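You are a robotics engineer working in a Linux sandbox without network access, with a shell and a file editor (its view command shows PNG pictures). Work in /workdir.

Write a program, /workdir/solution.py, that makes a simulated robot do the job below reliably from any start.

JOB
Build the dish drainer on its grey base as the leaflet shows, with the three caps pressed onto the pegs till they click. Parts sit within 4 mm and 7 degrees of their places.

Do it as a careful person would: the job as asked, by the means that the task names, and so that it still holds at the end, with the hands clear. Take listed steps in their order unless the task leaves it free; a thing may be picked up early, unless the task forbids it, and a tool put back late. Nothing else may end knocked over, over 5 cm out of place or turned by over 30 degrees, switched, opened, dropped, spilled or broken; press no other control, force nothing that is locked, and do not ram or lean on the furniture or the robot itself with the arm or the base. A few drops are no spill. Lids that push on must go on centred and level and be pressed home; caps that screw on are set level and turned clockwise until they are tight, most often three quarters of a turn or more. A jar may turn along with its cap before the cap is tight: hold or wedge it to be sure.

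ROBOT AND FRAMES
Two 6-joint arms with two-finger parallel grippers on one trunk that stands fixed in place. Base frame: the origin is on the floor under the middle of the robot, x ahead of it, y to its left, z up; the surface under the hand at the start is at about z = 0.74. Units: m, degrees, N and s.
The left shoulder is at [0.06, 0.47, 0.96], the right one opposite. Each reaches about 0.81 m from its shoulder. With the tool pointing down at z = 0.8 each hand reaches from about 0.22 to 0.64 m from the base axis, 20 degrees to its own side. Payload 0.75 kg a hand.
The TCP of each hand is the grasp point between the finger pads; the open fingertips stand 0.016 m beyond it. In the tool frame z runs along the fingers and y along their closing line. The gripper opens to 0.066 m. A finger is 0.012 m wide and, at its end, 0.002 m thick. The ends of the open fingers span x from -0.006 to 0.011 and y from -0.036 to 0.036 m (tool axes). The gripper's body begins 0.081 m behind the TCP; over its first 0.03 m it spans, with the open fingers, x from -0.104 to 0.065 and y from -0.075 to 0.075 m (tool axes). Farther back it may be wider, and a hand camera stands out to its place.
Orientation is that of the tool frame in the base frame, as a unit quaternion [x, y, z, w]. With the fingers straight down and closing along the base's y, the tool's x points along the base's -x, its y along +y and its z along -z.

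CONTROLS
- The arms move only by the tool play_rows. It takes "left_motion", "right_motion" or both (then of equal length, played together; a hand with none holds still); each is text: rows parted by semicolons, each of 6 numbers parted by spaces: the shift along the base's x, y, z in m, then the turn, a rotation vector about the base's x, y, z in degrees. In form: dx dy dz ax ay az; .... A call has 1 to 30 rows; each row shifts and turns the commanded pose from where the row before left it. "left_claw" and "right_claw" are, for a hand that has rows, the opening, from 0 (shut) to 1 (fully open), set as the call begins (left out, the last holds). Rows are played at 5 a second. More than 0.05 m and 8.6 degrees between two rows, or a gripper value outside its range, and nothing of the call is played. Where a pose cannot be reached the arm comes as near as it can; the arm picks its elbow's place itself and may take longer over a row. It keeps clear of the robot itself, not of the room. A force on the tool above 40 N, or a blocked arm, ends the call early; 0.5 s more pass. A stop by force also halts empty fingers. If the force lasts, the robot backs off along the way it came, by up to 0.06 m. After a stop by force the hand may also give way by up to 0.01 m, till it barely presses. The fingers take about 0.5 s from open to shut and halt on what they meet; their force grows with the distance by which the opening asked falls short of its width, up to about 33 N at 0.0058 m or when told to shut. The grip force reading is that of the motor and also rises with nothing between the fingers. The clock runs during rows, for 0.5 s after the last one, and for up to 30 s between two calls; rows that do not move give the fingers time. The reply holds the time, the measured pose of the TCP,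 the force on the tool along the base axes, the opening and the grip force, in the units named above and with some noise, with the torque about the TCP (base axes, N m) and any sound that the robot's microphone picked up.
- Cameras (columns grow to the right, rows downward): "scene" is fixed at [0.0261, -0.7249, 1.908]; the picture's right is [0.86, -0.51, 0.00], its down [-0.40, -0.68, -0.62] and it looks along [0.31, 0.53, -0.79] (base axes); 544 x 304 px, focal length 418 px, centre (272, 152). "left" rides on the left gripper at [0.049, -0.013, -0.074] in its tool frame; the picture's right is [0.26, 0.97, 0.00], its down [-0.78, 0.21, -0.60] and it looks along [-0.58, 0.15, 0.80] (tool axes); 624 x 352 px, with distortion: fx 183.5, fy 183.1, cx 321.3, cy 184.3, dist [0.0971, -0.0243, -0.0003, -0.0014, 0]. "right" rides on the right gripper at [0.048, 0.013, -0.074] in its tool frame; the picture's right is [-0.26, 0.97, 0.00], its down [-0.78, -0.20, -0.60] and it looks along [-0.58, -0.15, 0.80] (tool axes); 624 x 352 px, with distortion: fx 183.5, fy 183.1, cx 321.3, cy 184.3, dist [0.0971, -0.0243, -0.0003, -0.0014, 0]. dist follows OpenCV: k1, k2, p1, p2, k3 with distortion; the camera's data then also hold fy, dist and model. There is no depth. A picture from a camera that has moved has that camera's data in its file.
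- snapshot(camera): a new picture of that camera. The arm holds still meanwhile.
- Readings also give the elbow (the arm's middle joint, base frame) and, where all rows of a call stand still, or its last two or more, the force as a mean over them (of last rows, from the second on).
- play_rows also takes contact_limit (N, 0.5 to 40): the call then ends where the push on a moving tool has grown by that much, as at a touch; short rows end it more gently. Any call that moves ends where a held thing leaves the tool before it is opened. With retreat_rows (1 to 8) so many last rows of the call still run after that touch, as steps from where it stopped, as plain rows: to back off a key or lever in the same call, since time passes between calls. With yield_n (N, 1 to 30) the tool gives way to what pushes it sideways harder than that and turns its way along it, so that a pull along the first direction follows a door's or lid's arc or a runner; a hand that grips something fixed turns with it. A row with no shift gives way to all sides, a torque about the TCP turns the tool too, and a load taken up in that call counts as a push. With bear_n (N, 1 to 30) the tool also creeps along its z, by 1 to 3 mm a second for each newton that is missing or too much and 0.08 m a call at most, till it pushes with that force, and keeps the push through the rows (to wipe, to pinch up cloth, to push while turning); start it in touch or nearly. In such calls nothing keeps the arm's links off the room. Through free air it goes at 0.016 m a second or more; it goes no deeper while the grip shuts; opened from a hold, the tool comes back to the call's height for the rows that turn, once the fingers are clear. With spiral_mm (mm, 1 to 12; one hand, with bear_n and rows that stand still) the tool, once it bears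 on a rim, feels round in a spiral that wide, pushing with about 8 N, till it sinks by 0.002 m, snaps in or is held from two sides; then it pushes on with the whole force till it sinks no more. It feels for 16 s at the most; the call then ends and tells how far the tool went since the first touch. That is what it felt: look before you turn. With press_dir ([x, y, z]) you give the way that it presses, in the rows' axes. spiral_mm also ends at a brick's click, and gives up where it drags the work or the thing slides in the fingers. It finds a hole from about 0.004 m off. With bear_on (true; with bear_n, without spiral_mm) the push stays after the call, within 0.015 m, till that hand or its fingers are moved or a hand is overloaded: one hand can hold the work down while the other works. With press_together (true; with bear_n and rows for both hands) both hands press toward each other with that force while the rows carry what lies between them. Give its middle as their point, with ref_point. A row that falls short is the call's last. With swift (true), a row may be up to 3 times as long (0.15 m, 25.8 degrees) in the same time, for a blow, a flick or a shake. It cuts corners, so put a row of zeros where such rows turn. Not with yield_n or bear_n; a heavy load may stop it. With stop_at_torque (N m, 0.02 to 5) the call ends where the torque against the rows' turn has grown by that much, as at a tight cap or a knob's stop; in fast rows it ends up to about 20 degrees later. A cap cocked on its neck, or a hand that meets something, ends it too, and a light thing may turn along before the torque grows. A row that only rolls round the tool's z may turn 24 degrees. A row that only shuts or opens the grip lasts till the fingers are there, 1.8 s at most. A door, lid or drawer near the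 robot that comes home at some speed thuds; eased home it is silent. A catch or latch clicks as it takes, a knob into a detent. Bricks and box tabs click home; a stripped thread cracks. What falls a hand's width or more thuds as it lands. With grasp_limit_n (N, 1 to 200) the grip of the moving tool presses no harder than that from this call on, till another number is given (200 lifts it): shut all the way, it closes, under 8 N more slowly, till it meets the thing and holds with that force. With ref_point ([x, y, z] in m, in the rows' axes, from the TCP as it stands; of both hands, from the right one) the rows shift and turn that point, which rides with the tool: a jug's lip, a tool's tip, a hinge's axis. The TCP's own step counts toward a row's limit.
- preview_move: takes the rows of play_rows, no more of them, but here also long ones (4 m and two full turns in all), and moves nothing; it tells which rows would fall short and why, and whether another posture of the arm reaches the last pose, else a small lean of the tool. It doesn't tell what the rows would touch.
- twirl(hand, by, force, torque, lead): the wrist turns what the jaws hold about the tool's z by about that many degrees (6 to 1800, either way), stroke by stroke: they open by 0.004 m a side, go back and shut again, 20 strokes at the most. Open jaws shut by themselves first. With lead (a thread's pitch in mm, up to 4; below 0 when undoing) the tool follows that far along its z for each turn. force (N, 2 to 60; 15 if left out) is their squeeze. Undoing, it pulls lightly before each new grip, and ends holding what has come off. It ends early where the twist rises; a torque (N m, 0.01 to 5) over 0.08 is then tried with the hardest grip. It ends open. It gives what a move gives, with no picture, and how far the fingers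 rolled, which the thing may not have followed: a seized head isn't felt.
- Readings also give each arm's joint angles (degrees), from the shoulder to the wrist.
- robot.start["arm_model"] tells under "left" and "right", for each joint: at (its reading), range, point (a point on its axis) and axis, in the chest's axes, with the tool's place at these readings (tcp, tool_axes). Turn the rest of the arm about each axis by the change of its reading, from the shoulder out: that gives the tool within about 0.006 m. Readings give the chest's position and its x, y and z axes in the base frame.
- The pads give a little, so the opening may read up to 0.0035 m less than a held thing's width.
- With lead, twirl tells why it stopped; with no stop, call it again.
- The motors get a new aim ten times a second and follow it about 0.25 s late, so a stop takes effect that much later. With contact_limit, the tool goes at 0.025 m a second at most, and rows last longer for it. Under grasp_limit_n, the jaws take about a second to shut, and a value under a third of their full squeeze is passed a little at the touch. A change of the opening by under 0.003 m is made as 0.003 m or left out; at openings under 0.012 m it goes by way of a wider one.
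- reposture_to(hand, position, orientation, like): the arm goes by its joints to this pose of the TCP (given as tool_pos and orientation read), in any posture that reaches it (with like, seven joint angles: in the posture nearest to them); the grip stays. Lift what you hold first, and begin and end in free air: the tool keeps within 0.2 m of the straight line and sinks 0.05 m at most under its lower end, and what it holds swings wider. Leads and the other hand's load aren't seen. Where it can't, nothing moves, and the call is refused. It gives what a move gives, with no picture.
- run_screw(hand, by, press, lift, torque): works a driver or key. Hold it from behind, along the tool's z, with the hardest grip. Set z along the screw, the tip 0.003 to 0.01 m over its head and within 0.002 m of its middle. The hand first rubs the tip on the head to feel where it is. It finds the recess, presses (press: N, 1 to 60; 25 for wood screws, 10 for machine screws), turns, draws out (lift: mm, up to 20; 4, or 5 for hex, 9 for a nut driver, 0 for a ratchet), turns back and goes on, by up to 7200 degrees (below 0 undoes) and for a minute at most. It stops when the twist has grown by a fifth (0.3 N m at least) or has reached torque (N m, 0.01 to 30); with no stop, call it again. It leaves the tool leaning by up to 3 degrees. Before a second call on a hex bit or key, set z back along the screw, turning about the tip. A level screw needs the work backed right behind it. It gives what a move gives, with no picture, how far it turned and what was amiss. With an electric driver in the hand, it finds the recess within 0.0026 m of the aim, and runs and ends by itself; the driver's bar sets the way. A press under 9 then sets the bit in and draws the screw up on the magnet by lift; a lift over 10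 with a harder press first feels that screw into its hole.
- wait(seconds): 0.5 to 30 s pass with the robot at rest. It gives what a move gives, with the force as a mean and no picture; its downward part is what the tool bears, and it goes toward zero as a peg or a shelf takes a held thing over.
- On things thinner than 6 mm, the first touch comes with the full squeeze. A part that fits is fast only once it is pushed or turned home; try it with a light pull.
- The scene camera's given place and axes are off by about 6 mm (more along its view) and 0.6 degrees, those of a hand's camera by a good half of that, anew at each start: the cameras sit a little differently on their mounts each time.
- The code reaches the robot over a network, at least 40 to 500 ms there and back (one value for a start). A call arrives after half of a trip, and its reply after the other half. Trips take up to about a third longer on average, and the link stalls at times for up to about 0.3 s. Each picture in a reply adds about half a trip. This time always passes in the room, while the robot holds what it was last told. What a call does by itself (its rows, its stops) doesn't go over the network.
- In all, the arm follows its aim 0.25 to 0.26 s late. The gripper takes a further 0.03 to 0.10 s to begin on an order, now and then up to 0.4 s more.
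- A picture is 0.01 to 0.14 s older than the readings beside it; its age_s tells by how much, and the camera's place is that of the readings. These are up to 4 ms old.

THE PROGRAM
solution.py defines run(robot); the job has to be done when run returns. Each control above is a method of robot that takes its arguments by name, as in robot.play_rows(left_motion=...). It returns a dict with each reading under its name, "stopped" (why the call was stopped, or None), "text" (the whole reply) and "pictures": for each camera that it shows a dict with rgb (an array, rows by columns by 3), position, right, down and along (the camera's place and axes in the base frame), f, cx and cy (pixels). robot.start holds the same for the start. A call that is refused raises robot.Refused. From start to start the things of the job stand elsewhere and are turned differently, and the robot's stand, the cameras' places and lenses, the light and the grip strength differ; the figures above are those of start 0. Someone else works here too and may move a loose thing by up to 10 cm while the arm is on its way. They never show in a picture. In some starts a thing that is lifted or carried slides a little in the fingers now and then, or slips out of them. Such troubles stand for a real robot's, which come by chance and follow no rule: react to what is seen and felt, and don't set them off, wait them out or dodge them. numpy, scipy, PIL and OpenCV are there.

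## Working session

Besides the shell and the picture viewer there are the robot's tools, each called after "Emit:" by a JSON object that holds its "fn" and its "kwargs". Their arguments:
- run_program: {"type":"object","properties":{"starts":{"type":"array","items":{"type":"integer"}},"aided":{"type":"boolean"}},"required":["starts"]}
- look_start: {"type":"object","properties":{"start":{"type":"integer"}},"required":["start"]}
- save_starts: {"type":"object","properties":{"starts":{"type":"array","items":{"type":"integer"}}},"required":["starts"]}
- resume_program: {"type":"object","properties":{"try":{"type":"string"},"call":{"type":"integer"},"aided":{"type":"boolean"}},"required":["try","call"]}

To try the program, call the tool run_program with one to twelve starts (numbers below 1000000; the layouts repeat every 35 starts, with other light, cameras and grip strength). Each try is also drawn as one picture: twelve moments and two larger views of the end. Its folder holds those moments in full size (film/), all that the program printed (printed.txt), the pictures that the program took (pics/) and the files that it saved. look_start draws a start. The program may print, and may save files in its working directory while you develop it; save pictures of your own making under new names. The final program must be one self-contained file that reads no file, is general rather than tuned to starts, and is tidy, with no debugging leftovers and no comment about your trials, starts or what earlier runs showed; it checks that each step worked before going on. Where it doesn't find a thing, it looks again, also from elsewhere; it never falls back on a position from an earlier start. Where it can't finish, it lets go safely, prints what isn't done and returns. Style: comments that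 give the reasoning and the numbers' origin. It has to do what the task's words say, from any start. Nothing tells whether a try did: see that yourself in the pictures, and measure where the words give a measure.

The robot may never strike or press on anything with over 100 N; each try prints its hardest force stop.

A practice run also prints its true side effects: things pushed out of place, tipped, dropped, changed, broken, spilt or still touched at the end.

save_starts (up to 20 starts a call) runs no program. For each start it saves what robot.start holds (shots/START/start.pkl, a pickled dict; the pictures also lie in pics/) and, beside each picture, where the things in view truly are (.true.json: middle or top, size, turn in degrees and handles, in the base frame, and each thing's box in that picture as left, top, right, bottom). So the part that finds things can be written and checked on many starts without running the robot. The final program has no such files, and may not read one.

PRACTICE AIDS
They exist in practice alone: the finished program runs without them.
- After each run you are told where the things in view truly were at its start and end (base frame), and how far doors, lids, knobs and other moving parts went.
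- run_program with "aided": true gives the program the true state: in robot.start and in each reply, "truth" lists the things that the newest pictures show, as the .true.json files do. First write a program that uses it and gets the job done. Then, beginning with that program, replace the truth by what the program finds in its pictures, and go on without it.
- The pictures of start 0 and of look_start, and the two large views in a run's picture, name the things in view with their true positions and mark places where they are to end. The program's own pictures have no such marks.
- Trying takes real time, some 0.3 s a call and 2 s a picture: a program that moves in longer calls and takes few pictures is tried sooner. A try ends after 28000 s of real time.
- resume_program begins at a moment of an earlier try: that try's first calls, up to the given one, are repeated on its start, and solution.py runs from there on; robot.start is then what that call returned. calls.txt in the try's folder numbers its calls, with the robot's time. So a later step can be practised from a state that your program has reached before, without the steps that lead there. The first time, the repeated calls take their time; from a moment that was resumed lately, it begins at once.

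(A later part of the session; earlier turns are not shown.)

```bash
cd /workdir; wc -l src/*.py dev/*.py; cat src/a_geom.py src/b_shapes.py
```

```text
   72 src/a_geom.py
  198 src/b_shapes.py
   85 src/c_picture.py
  183 src/d_fit.py
   58 src/e_kin.py
  290 src/f_world.py
  130 src/g_arm.py
    6 dev/build.py
   22 dev/e1.py
   15 dev/e2.py
   36 dev/harness.py
    3 dev/lay.py
   26 dev/replay.py
   84 dev/x.py
 1208 total
import itertools

import cv2
import numpy as np
from scipy import ndimage
from scipy.spatial import ConvexHull
from scipy.spatial.transform import Rotation

MM = 0.001
DEG = np.pi / 180
UP = np.array([0.0, 0.0, 1.0])
HANDS = ("left", "right")


# ----------------------------------------------------------------------------
# Poses are 4 x 4 matrices; a twist is (shift, rotation vector).
# ----------------------------------------------------------------------------
def pose(R=None, t=(0, 0, 0)):
    T = np.eye(4)
    if R is not None:
        T[:3, :3] = R
    T[:3, 3] = t
    return T


def shift(x=0.0, y=0.0, z=0.0):
    return pose(None, (x, y, z))


def rot(vector):
    return cv2.Rodrigues(np.asarray(vector, float))[0]


def rotvec(R):
    return Rotation.from_matrix(R[:3, :3]).as_rotvec()


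def flat(x, y, yaw, z=0.0):
    """A level pose."""
    return pose(rot([0, 0, yaw]), (x, y, z))


def yaw_of(T):
    return np.arctan2(T[1, 0], T[0, 0])


def inv(T):
    return pose(T[:3, :3].T, -T[:3, :3].T @ T[:3, 3])


def twist(xi):
    return pose(rot(xi[3:]), xi[:3])


def untwist(T):
    return np.r_[T[:3, 3], rotvec(T)]


def apply(T, points):
    return np.asarray(points, float) @ T[:3, :3].T + T[:3, 3]


def unit(v):
    return v / (np.linalg.norm(v, axis=-1, keepdims=True) + 1e-12)


def wrap(angle, period=2 * np.pi):
    return (angle + period / 2) % period - period / 2


def heading(angle):
    return np.array([np.cos(angle), np.sin(angle), 0.0])


# ----------------------------------------------------------------------------
# The parts. Each has its origin in the middle of its underside, z up and x
# along its length. The sizes were measured in close pictures of the parts.
# ----------------------------------------------------------------------------
TABLE, PINE, WALNUT, GREY, TEAL, STEEL, HOLE, RIDGE, WIRE = range(9)

DIM = dict(TRAY_L=325, TRAY_W=227.2, TRAY_H=19.8, TRAY_WALL=3, TRAY_FLOOR=6, TRAY_FOOT=0.5,
           POCKET_X=120, POCKET_W=25.1, POCKET_Y=102.7, POCKET_Y0=83, POCKET_H=14,
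           BEARER_L=200, BEARER_W=20, BEARER_H=26, BN_X=76, BN_W=23.4, BN_D=8,
           RAIL_L=300, RAIL_W=22, RAIL_H=28, RN_X=120, RN_W=20.8, RN_D=7,
           HOOP_PITCH=48, HOOP_HOLE=3.1, PEG_X0=-96, PEG_PITCH=60, PEG_HOLE=7.3, PIN_X=108, PIN_R=3.7, PIN_H=15,
           HOLDER_L=219.3, HOLDER_W=164.5, HOLDER_H=23.7, HOLDER_HOOP_Y=28, HOLDER_PEG_Y=-65, HOLDER_PITCH=44, HOLDER_PEG_PITCH=66,
           HOOP_SPAN=76, HOOP_H=91.5, WIRE_R=3.0, BEND_R=18, SLEEVE_R=6.4, SLEEVE_L=31,
           PEG_R=7, PEG_H=108, TIP_R=4.5, TIP_H=11.5, CAP_R=8.9, CAP_H=17.6, CAP_TOP=6.3, CAP_SIDE=14.5, CUP_R=27, CUP_H=88)


class Shape:
    """Solids that hide what lies behind them, and the edges that show in a picture."""

    def __init__(self):
        self.boxes, self.rods, self.balls, self.edges = [], [], [], []

    def line(self, a, b, kind=-1, spacing=2.5 * MM):
        a, b = np.array(a, float), np.array(b, float)
        n = max(2, int(np.linalg.norm(b - a) / spacing))
        s = (np.arange(n)[:, None] + 0.5) / n
        self.edges.append((a + s * (b - a), np.tile(unit(b - a), (n, 1)), kind, np.linalg.norm(b - a) / n))

    @staticmethod
    def circle(centre, radius, axis):
        """Points and tangents, counter-clockwise about the axis."""
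        n = max(16, int(2 * np.pi * radius / (2.5 * MM)))
        u = unit(np.cross(axis, [0.1, 1.0, 0.05]))
        v = np.cross(axis, u)
        a = np.arange(n)[:, None] * 2 * np.pi / n
        return centre + radius * (np.cos(a) * u + np.sin(a) * v), np.cos(a) * v - np.sin(a) * u

    def ring(self, centre, radius, kind=-1, axis=UP):
        P, D = self.circle(centre, radius, axis)
        self.edges.append((P, D, kind, 2 * np.pi * radius / len(P)))

    def rod(self, a, b, radius, material, ends=(True, True)):
        a, b = np.array(a, float), np.array(b, float)
        self.rods.append((a, b, radius, material))
        for end, wanted in zip((a, b), ends):
            if wanted:
                self.ring(end, radius, axis=unit(b - a))

    def bar(self, length, width, height, material, notches=(), notch_width=0.0, notch_z=(0.0, 0.0)):
        """A bar with notches cut across its top or its underside."""
        on_top = notch_z[0] > 0
        xs = [-length / 2] + [x + s * notch_width / 2 for x in notches for s in (-1, 1)] + [length / 2]
        cut, rim, back = (notch_z[0], height, 0.0) if on_top else (notch_z[1], 0.0, height)
        profile = [(-length / 2, back)]
        for i, (x0, x1) in enumerate(zip(xs, xs[1:])):
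            z = cut if i % 2 else rim
            profile += [(x0, z), (x1, z)]
            if i % 2 == 0:
                self.boxes.append(((x0, -width / 2, 0.0), (x1, width / 2, height), material))
        if notches:
            self.boxes.append(((xs[0], -width / 2, min(cut, back)), (xs[-1], width / 2, max(cut, back)), material))
        profile.append((length / 2, back))
        for (x0, z0), (x1, z1) in zip(profile, profile[1:] + profile[:1]):
            self.line((x0, -width / 2, z0), (x0, width / 2, z0))
            for y in (-width / 2, width / 2):
                self.line((x0, y, z0), (x1, y, z1))

    def done(self):
        self.P, self.D = (np.vstack([e[i] for e in self.edges]) for i in (0, 1))
        self.kind, self.step = (np.concatenate([np.full(len(e[0]), e[i]) for e in self.edges]) for i in (2, 3))
        self.group = np.concatenate([np.full(len(e[0]), i) for i, e in enumerate(self.edges)])
        corners = [np.array(c) for b in self.boxes for c in b[:2]]
        corners += [end + s * r[2] for r in self.rods for end in r[:2] for s in (-1, 1)]
        self.low, self.high = np.min(corners, 0), np.max(corners, 0)
        return self

    def contour(self, eye):
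        """Edge points with tangent, kind, spacing and the number of their edge. Rods add their two outlines,
        but wires their middle line: a wire mirrors its surroundings, and only both edges together tell it."""
        out = [(self.P, self.D, self.kind, self.step, self.group)]
        for i, (a, b, radius, material) in enumerate(self.rods):
            axis, length = unit(b - a), np.linalg.norm(b - a)
            away = (eye - a) - ((eye - a) @ axis) * axis
            c = radius / max(np.linalg.norm(away), 1e-9)
            if c < 0.95:
                n = max(2, int(length / (2.5 * MM)))
                middle = a + (np.arange(n)[:, None] + 0.5) / n * (b - a)
                across = np.sqrt(1 - c * c) * np.cross(axis, unit(away))
                sides = [unit(away)] if material == STEEL else [c * unit(away) + across, c * unit(away) - across]
                for k, side in enumerate(sides):
                    out.append((middle + radius * side, np.tile(axis, (n, 1)), np.full(n, WIRE if material == STEEL else -1),
                                np.full(n, length / n), np.full(n, len(self.edges) + 2 * i + k)))
        for i, (centre, radius) in enumerate(self.balls):
            P, D = self.circle(centre, radius, unit(eye - centre))
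            P, D = P[P[:, 2] < centre[2]], D[P[:, 2] < centre[2]]
            out.append((P, D, np.full(len(P), -1), np.full(len(P), 0.4 * radius), np.full(len(P), 900 + i)))
        return [np.concatenate(column) for column in zip(*out)]

    def cast(self, eye, rays, shrink=0.0):
        """Where each ray first meets the shape, in ray lengths, and the material there."""
        depth, material = np.full(len(rays), np.inf), np.zeros(len(rays), int)
        rays = np.where(np.abs(rays) < 1e-9, 1e-9, rays)
        near = np.flatnonzero(np.isfinite(_box_hit(eye, rays, self.low, self.high, inside=True)))
        if len(near):
            r = rays[near]
            hits = [_box_hit(eye, r, np.add(lo, shrink), np.subtract(hi, shrink)) for lo, hi, _ in self.boxes]
            hits += [_rod_hit(eye, r, a, b, radius, shrink) for a, b, radius, _ in self.rods]
            depth[near] = np.min(hits, 0)
            material[near] = np.array([solid[-1] for solid in self.boxes + self.rods])[np.argmin(hits, 0)]
        return depth, material


def _box_hit(eye, rays, low, high, inside=False):
    a, b = (low - eye) / rays, (high - eye) / rays
    enter, leave = np.minimum(a, b).max(1), np.maximum(a, b).min(1)
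    return np.where((enter <= leave) & ((leave if inside else enter) > 0), enter, np.inf)


def _rod_hit(eye, rays, a, b, radius, shrink):
    axis, length = unit(b - a), np.linalg.norm(b - a)
    along, e = rays @ axis + 1e-12, (eye - a) @ axis
    r, o = rays - along[:, None] * axis, eye - a - e * axis
    A, B = (r * r).sum(1) + 1e-15, r @ o
    disc = B * B - A * (o @ o - (radius - shrink) ** 2)
    root = np.sqrt(np.maximum(disc, 0))
    c0, c1 = (shrink - e) / along, (length - shrink - e) / along
    enter = np.maximum((-B - root) / A, np.minimum(c0, c1))
    leave = np.minimum((-B + root) / A, np.maximum(c0, c1))
    return np.where((disc > 0) & (enter <= leave) & (enter > 0), enter, np.inf)


def make_shapes(D):
    d = type("D", (), {k: v * MM for k, v in D.items()})
    S = {name: Shape() for name in ("tray", "bearer", "hoop rail", "peg rail", "holder", "hoop", "peg", "cap", "cup")}
    s = S["tray"]
    x, y = d.TRAY_L / 2, d.TRAY_W / 2
    s.boxes.append(((-x, -y, 0), (x, y, d.TRAY_FLOOR), GREY))
    for k in (-1, 1):
        xs, ys = sorted((k * x, k * (x - d.TRAY_WALL))), sorted((k * y, k * (y - d.TRAY_WALL)))
        s.boxes += [((xs[0], -y, 0), (xs[1], y, d.TRAY_H), GREY), ((-x, ys[0], 0), (x, ys[1], d.TRAY_H), GREY)]
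        for z, e in ((0, d.TRAY_FOOT), (d.TRAY_H, 0)):
            s.line((k * (x - e), -y + 0.015, z), (k * (x - e), y - 0.015, z))
            s.line((-x + 0.015, k * (y - e), z), (x - 0.015, k * (y - e), z))
        for m in (-1, 1):
            x0, x1 = k * d.POCKET_X - d.POCKET_W / 2, k * d.POCKET_X + d.POCKET_W / 2
            s.line((x0, m * d.POCKET_Y, d.POCKET_H), (x1, m * d.POCKET_Y, d.POCKET_H), RIDGE)
            for xx in (x0, x1):
                s.line((xx, m * d.POCKET_Y0, d.POCKET_H), (xx, m * d.POCKET_Y, d.POCKET_H), RIDGE)
    S["bearer"].bar(d.BEARER_L, d.BEARER_W, d.BEARER_H, PINE, (-d.BN_X, 0, d.BN_X), d.BN_W, (d.BEARER_H - d.BN_D, d.BEARER_H))
    for name in ("hoop rail", "peg rail"):
        S[name].bar(d.RAIL_L, d.RAIL_W, d.RAIL_H, PINE, (-d.RN_X, d.RN_X), d.RN_W, (0, d.RN_D))
    for i in range(-2, 3):
        S["hoop rail"].ring((i * d.HOOP_PITCH, 0, d.RAIL_H), d.HOOP_HOLE, HOLE)
    for i in range(3):
        S["peg rail"].ring((d.PEG_X0 + i * d.PEG_PITCH, 0, d.RAIL_H), d.PEG_HOLE, HOLE)
    S["peg rail"].rod((d.PIN_X, 0, d.RAIL_H), (d.PIN_X, 0, d.RAIL_H + d.PIN_H), d.PIN_R, STEEL, (False, True))
    S["holder"].bar(d.HOLDER_L, d.HOLDER_W, d.HOLDER_H, WALNUT)
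    s = S["hoop"]
    s.rod((-d.SLEEVE_L / 2, 0, d.HOOP_H), (d.SLEEVE_L / 2, 0, d.HOOP_H), d.SLEEVE_R, TEAL)
    for k in (-1, 1):
        x = k * d.HOOP_SPAN / 2
        bend = [(x - k * d.BEND_R * (1 - np.cos(a)), 0, d.HOOP_H - d.BEND_R * (1 - np.sin(a))) for a in np.linspace(0, np.pi / 2, 4)]
        s.rod((x, 0, d.WIRE_R), bend[0], d.WIRE_R, STEEL, (False, False))
        s.balls.append((np.array([x, 0, d.WIRE_R]), d.WIRE_R))
        for a, b in zip(bend, bend[1:] + [(k * d.SLEEVE_L / 2, 0, d.HOOP_H)]):
            s.rod(a, b, d.WIRE_R, STEEL, (False, False))
    S["peg"].rod((0, 0, 0), (0, 0, d.PEG_H - d.TIP_H), d.PEG_R, PINE)
    S["peg"].rod((0, 0, d.PEG_H - d.TIP_H), (0, 0, d.PEG_H), d.TIP_R, PINE, (False, True))
    S["cap"].rod((0, 0, 0), (0, 0, d.CAP_SIDE), d.CAP_R, TEAL)
    S["cap"].rod((0, 0, d.CAP_SIDE), (0, 0, d.CAP_H), d.CAP_TOP, TEAL, (False, True))
    S["cup"].rod((0, 0, 0), (0, 0, d.CUP_H), d.CUP_R, TEAL)
    return {name: shape.done() for name, shape in S.items()}


SHAPES = make_shapes(DIM)
WIRE_R = DIM['WIRE_R'] * MM



def hull(points):
    """The planes of a convex solid whose corners are given in mm."""
    return np.unique(ConvexHull(np.array(points) * MM).equations.round(6), axis=0)


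# The finger on the tool's +y side at an opening of zero: the blade, and the bulge and root behind it.
# Triangulated from how its edges move in the hand's picture as the gripper opens.
FINGER = [hull([(8.3, 0, 16.4), (-1.5, 0, 16.4), (8.3, 2, 16.4), (-1.5, 2, 16.4), (19, 5, -37), (19, 25, -37),
                (-27.5, 7, -58), (-27.5, 29, -58), (17, 7, -58), (17, 29, -58)]),
          hull([(x, y, z) for y in (6, 27) for x, z in ((19, -37), (24, -42), (26, -48), (25, -54), (21, -59), (16, -85),
                                                        (-27.5, -85), (-27.5, -58))])]
# The three straight edges near its tip that show against the background, with the finger on their left.
FINGER_EDGES = np.array([[(8.26, 0.09, 16.39), (-1.45, -0.04, 16.22)], [(15.64, 17.55, -20), (8.26, 2.04, 16.39)],
                         [(-1.45, -0.04, 16.22), (-16.09, 3.99, -25)]]) * MM
# The gripper's body as the task gives it, drawn on to the wrist, and the camera.
PALM = [hull(list(itertools.product((-104, 65), (-75, 75), (-81, -135))) + list(itertools.product((-35, 35), (-35, 35), (-230,)))),
        hull(list(itertools.product((36, 66), (-28, 28), (-64, -95))))]
```

```bash
cd /workdir; cat src/c_picture.py src/d_fit.py
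```

```text
# ----------------------------------------------------------------------------
# Pictures
# ----------------------------------------------------------------------------
def soft(x, zero, one):
    """Rises from 0 at 'zero' to 1 at 'one'."""
    return np.clip((x - zero) / (one - zero), 0, 1)


class Picture:
    """A picture with its lens, and for each material a map of how much a pixel looks like it."""
    _rays = {}

    def __init__(self, data):
        self.rgb = np.asarray(data["rgb"], np.float32)
        self.height, self.width = self.rgb.shape[:2]
        self.focal = np.array([data["f"], data.get("fy", data["f"])])
        self.centre = np.array([data["cx"], data["cy"]])
        self.dist = np.array(data.get("dist", np.zeros(5)), float)
        axes = np.c_[data["right"], data["down"], data["along"]]
        self.given = pose(Rotation.from_matrix(axes).as_matrix(), data["position"])
        self.free = np.ones((self.height, self.width), bool)

    def project(self, X):
        """Pixels of points in the camera's frame, and which of them lie in the picture."""
        z = np.maximum(X[:, 2], 1e-4)
        x, y = X[:, 0] / z, X[:, 1] / z
        r2 = np.minimum(x * x + y * y, 4.0)     # the lens polynomial folds back beyond the corners
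        k1, k2, p1, p2, k3 = self.dist
        k = 1 + r2 * (k1 + r2 * (k2 + r2 * k3))
        uv = np.c_[x * k + 2 * p1 * x * y + p2 * (r2 + 2 * x * x), y * k + p1 * (r2 + 2 * y * y) + 2 * p2 * x * y]
        uv = uv * self.focal + self.centre
        inside = (X[:, 2] > 0.01) & (r2 < 3.3) & (uv > 2).all(1) & (uv < (self.width - 3, self.height - 3)).all(1)
        return uv, inside

    def rays(self, uv):
        """Directions in the camera's frame, with z = 1."""
        xy = target = (np.asarray(uv, float) - self.centre) / self.focal
        for _ in range(6):
            xy = xy + 0.9 * (target - (self.project(np.c_[xy, np.ones(len(xy))])[0] - self.centre) / self.focal)
        return np.c_[xy, np.ones(len(xy))]

    def coarse_rays(self):
        """The rays of every second pixel."""
        key = (self.width, self.height, *self.focal, *self.centre)
        if key not in self._rays:
            v, u = np.mgrid[0:self.height:2, 0:self.width:2]
            self._rays[key] = self.rays(np.c_[u.ravel(), v.ravel()] + 0.5).astype(np.float32)
        return self._rays[key]

    def full_size(self, coarse):
        coarse = coarse.reshape((self.height + 1) // 2, (self.width + 1) // 2)
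        return cv2.resize(coarse.astype(np.uint8), (self.width, self.height), interpolation=cv2.INTER_NEAREST)

    def hide(self, solids, margin):
        """Marks what convex solids cover. Each is given by its planes and the camera's pose in its frame."""
        rays = self.coarse_rays()
        hidden = np.zeros(len(rays), bool)
        for planes, camera in solids:
            height = (planes[:, :3] @ camera[:3, 3] + planes[:, 3]).astype(np.float32)
            rate = (planes[:, :3] @ camera[:3, :3]).astype(np.float32) @ rays.T
            t = -height[:, None] / np.where(np.abs(rate) < 1e-9, 1e-9, rate)
            hidden |= np.where(rate < 0, t, 0).max(0) < np.where(rate < 0, np.inf, t).min(0)
        disc = cv2.getStructuringElement(cv2.MORPH_ELLIPSE, (2 * margin + 1,) * 2)
        self.free &= cv2.dilate(self.full_size(hidden), disc) == 0

    def classify(self, on_table):
        """Colours are taken as logarithms against the bare table's, which removes light, shade and cast."""
        self.smooth = cv2.GaussianBlur(self.rgb, (0, 0), 0.6)
        log = np.log(self.smooth + 6)
        warm, green, light = log[..., 0] - log[..., 2], log[..., 1] - (log[..., 0] + log[..., 2]) / 2, log.mean(2)
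        grey = self.free & (np.abs(warm - 0.1) < 0.25) & (np.abs(green - 0.02) < 0.06) & (self.smooth.max(2) < 250)
        bare = grey & on_table
        if bare.sum() < 300:
            bare = grey if grey.sum() >= 300 else self.free
        bare = bare & (light >= np.percentile(light[bare], 30))
        self.white = np.array([np.median(c[bare]) for c in (warm, green, light)])
        warm, green, light = warm - self.white[0], green - self.white[1], light - self.white[2]
        brown = soft(warm, 0.15, 0.38)
        yellow = soft(green - 0.06 * warm, -0.01, 0.03)
        teal = soft(green - 0.5 * warm, 0.22, 0.42) * soft(-warm, 0.12, 0.3)
        self.like = {PINE: brown * yellow, TEAL: teal, WALNUT: brown * (1 - yellow),
                     GREY: soft(-light - 2.0 * np.minimum(warm, 0.2), 0.25, 0.6) * (1 - brown) * (1 - teal)}
        self.warm, self.green, self.light = warm, green, light


# ----------------------------------------------------------------------------
# Fitting models to pictures
# ----------------------------------------------------------------------------
class Node:
    """A pose under a parent node (None: the base frame), with the shape of a part or none."""

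    def __init__(self, name, T, parent=None, kind=None):
        self.name, self.T, self.parent, self.kind = name, T, parent, kind
        self.shape = SHAPES.get(kind)

    def world(self):
        return self.T if self.parent is None else self.parent.world() @ self.T

    def chain(self):
        return [self] + ([] if self.parent is None else self.parent.chain())

    def place(self):
        return self.world()[:3, 3]

    def moved(self, value, change):
        return value @ twist(change)


class Angles(Node):
    """Six numbers in the place of a pose."""

    def moved(self, value, change):
        return value + change


def cast(bodies, eye, rays, shrink=0.0):
    """Depth, material and number of the body that each ray (base frame) meets first."""
    depth, material, which = np.full(len(rays), np.inf), np.zeros(len(rays), int), np.full(len(rays), -1)
    for i, body in enumerate(bodies):
        T = body.world()
        d, m = body.shape.cast((eye - T[:3, 3]) @ T[:3, :3], rays @ T[:3, :3], shrink)
        first = d < depth
        depth[first], material[first], which[first] = d[first], m[first], i
    return depth, material, which


class Outline:
    """The edge points of some bodies that a camera should see, and the materials on both their sides."""

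    def __init__(self, picture, camera, bodies, blockers, spacing=3.0):
        self.picture, self.camera, self.bodies = picture, camera, list(bodies)
        C = camera.world()
        eye, rows = C[:3, 3], []
        for i, body in enumerate(self.bodies):
            T = inv(C) @ body.world()
            P, D, kind, step, group = body.shape.contour(inv(T)[:3, 3])
            uv, inside = picture.project(apply(T, P))
            tangent = (picture.project(apply(T, P + D * 1e-4))[0] - uv) * 1e4
            length = np.linalg.norm(tangent, axis=1) * step
            stride = np.clip(spacing / (length + 1e-6), 1, 12).astype(int)
            keep = inside & (np.arange(len(P)) % np.where(kind == HOLE, np.minimum(stride, 2), stride) == 0) & (length > 0.15)
            rows.append((P[keep], D[keep], kind[keep], group[keep], np.full(keep.sum(), i), uv[keep],
                         unit(tangent[keep]), apply(body.world(), P[keep]), D[keep] @ body.world()[:3, :3].T,
                         np.minimum(length * stride / spacing, 2)[keep]))
        P, D, kind, group, owner, uv, tangent, X, along, share = (np.concatenate(c) for c in zip(*rows))
        keep = picture.free[tuple(np.rint(uv[:, ::-1]).astype(int).T)]
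        keep[keep] = cast(blockers, eye, X[keep] - eye, shrink=0.3 * MM)[0] > 1
        k = np.flatnonzero(keep)
        normal = np.c_[-tangent[k, 1], tangent[k, 0]]
        own = (X[k] - eye) @ C[:3, 2]
        across = WIRE_R * unit(np.cross(X[k] - eye, along[k]))
        half = np.abs(((picture.project(apply(inv(C), X[k] + across))[0] - uv[k]) * normal).sum(1)) * (kind[k] == WIRE)
        offsets = np.array([-2.5, -0.4, 0.4, 2.5])[:, None] + np.array([-1, -1, 1, 1])[:, None] * 1.15 * half
        rays = picture.rays((uv[k] + offsets[..., None] * normal).reshape(-1, 2)) @ C[:3, :3].T
        depth, material, _ = (a.reshape(4, -1) for a in cast(blockers, eye, rays))
        # An edge right beside another one would be confused with it, and steel vanishes before the wood it mirrors.
        clean = (material[0] == material[1]) & (material[2] == material[3])
        clean &= (depth.min(0) > own - 0.012) | (kind[k] == RIDGE)
        steel = (material == STEEL).any(0) | (kind[k] == WIRE)
        clean &= ~(steel & np.isin(material, (PINE, WALNUT)).any(0)) & ~((kind[k] == WIRE) & (material == STEEL).any(0))
        k = k[clean]
        self.P, self.D, self.kind, self.group, self.owner, self.share = (a[k] for a in (P, D, kind, group, owner, share))
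        self.sides, self.range, self.half = material[[0, 3]][:, clean], own[clean], half[clean]
        # The points of one edge share its error of some 0.15 px, against 0.4 px of their own,
        # so a long edge counts for no more than seven points.
        _, edge = np.unique(self.owner * 1000 + self.group, return_inverse=True)
        self.weight = self.share / (1 + np.bincount(edge, self.share)[edge] / 7)

    def locate(self):
        """Pixels and normals at the present poses."""
        C = inv(self.camera.world())
        self.X, self.Xc, Dc = np.zeros((3, len(self.P), 3))
        for i, body in enumerate(self.bodies):
            m = self.owner == i
            T = body.world()
            self.X[m], Dc[m] = apply(T, self.P[m]), self.D[m] @ (C @ T)[:3, :3].T
        self.Xc = apply(C, self.X)
        self.uv, self.inside = self.picture.project(self.Xc)
        tangent = unit(self.picture.project(self.Xc + Dc * 1e-4)[0] - self.uv)
        self.normal = np.c_[-tangent[:, 1], tangent[:, 0]]

    def jacobian(self, index):
        """How far each point moves along its normal (px) with a twist of each node in 'index'."""
        slope = np.stack([((self.picture.project(self.Xc + e * 1e-5)[0] - self.uv) * self.normal).sum(1) * 1e5
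                          for e in np.eye(3)], 1) @ self.camera.world()[:3, :3].T
        J = np.zeros((len(self.P), 6 * len(index)))
        everything = np.ones(len(J), bool)
        terms = [(node, everything, -1) for node in self.camera.chain()]
        terms += [(node, self.owner == i, 1) for i, body in enumerate(self.bodies) for node in body.chain()]
        for node, m, sign in terms:
            if node in index and m.any():
                T = node.world()
                g, lever = slope[m] @ T[:3, :3], (self.X[m] - T[:3, 3]) @ T[:3, :3]
                J[m, 6 * index[node]:6 * index[node] + 6] += sign * np.c_[g, np.cross(lever, g)]
        return J

    def evidence(self, reach):
        """Along each normal, in half pixels out to 'reach': the offsets, the strength of an edge of the
        expected sort there, and the plain strength, whose peak gives the exact place."""
        picture, pad = self.picture, 6 + int(2 * self.half.max())
        s = np.arange(-2 * int(np.ceil(reach)) - pad, 2 * int(np.ceil(reach)) + pad + 1) / 2
        tangent = np.c_[self.normal[:, 1], -self.normal[:, 0]] * np.where(self.kind == HOLE, 0.3, 1.0)[:, None]

        def sample(image, rows, along=0.0):
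            xy = (self.uv[rows, None] + s[:, None] * self.normal[rows, None] + along * tangent[rows, None]).astype(np.float32)
            return cv2.remap(image, xy[..., 0], xy[..., 1], cv2.INTER_LINEAR, borderMode=cv2.BORDER_REPLICATE)

        rows = np.arange(len(self.P))
        colour = sum(sample(picture.smooth, rows, a) for a in (-1.0, 0.0, 1.0)) / 3
        step = np.roll(colour, -1, 1) - np.roll(colour, 1, 1)
        plain = np.sqrt((step ** 2).mean(2))
        rise = step.mean(2)
        hole, ridge = self.kind == HOLE, self.kind == RIDGE
        # Seen from above a ring runs so that its normal points outward, where the wood is lighter.
        plain[hole] = np.maximum(rise[hole], 0)
        if ridge.any():
            grey = colour[ridge].mean(2)
            for w in np.unique(width := np.clip(np.rint(2 * picture.focal[0] * 2.6 * MM / self.range[ridge]), 3, 10).astype(int)):
                g = ndimage.gaussian_filter1d(grey[width == w], w / 4, axis=1)
                plain[np.flatnonzero(ridge)[width == w]] = np.maximum(g - (np.roll(g, w, 1) + np.roll(g, -w, 1)) / 2, 0)
        wire, width = self.kind == WIRE, np.maximum(np.rint(2 * self.half), 2).astype(int)
        for w in np.unique(width[wire]):
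            m = wire & (width == w)
            g = plain[m] / (plain[m] + 8)
            pair = [sum(np.roll(g, k * d, 1) for k in (-1, 1)) / 2 for d in (w, w + 5)]
            strength = np.clip(pair[0] - 0.6 * pair[1], 0, 0.95)
            plain[m] = 8 * strength / (1 - strength)
        gate = np.ones_like(plain)
        for side, sign in ((0, 1), (1, -1)):
            for material, like in picture.like.items():
                m = np.flatnonzero((self.sides[side] == material) & ~wire)
                if len(m):
                    profile = sample(like, m)
                    here, there = np.roll(profile, 4 * sign, 1), np.roll(profile, -5 * sign, 1)
                    alone = (self.sides[1 - side, m] != material)[:, None]
                    if material == GREY:    # shadows on the table are as grey as the tray, but lighter
                        darker = soft(sign * (rise[m] + step[m, :, 0] - step[m, :, 2]), -1, 1)
                        gate[m] *= np.where(alone & (self.sides[1 - side, m] == TABLE)[:, None], darker * (0.3 + 0.7 * here), 1)
                    else:
                        gate[m] *= np.where(hole[m, None], 1, np.where(alone, here * (1 - 0.9 * there), here ** 0.5))
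        xy = self.uv[:, None] + s[:, None] * self.normal[:, None]
        valid = (xy > 1).all(2) & (xy < (picture.width - 2, picture.height - 2)).all(2) & self.inside[:, None]
        valid &= sample(picture.free.astype(np.float32), rows) > 0.5
        # Strength levels off at a clear edge (some 8 grey levels a pixel), so that none outvotes the rest.
        score = valid * gate * plain / (plain + 8)
        return s[pad:-pad], score[:, pad:-pad], plain[:, pad - 1:-pad + 1]

    def match(self, reach):
        """Takes the best edge along each normal as the point's goal; 'reach' may differ by point."""
        reach = np.broadcast_to(reach, len(self.P))
        s, score, plain = self.evidence(reach.max())
        peak = (plain[:, 1:-1] >= plain[:, :-2]) & (plain[:, 1:-1] > plain[:, 2:])
        score = score * peak * (np.abs(s) <= reach[:, None])
        best = np.argmax(score * np.exp(-0.7 * (s / reach[:, None]) ** 2), 1)
        rows = np.arange(len(best))
        a, b, c = (plain[rows, best + i] for i in range(3))
        self.offset = s[best] + 0.25 * (a - c) / np.minimum(a - 2 * b + c, -1e-6) * peak[rows, best]
        self.goal = self.uv + self.offset[:, None] * self.normal
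        self.strength = score[rows, best]

    def creases(self):
        """Edges with one material on both sides: faint, and easily confused with the grain."""
        return (self.sides[0] == self.sides[1]) & (self.kind < 0)

    def residual(self):
        return ((self.goal - self.uv) * self.normal).sum(1)
```

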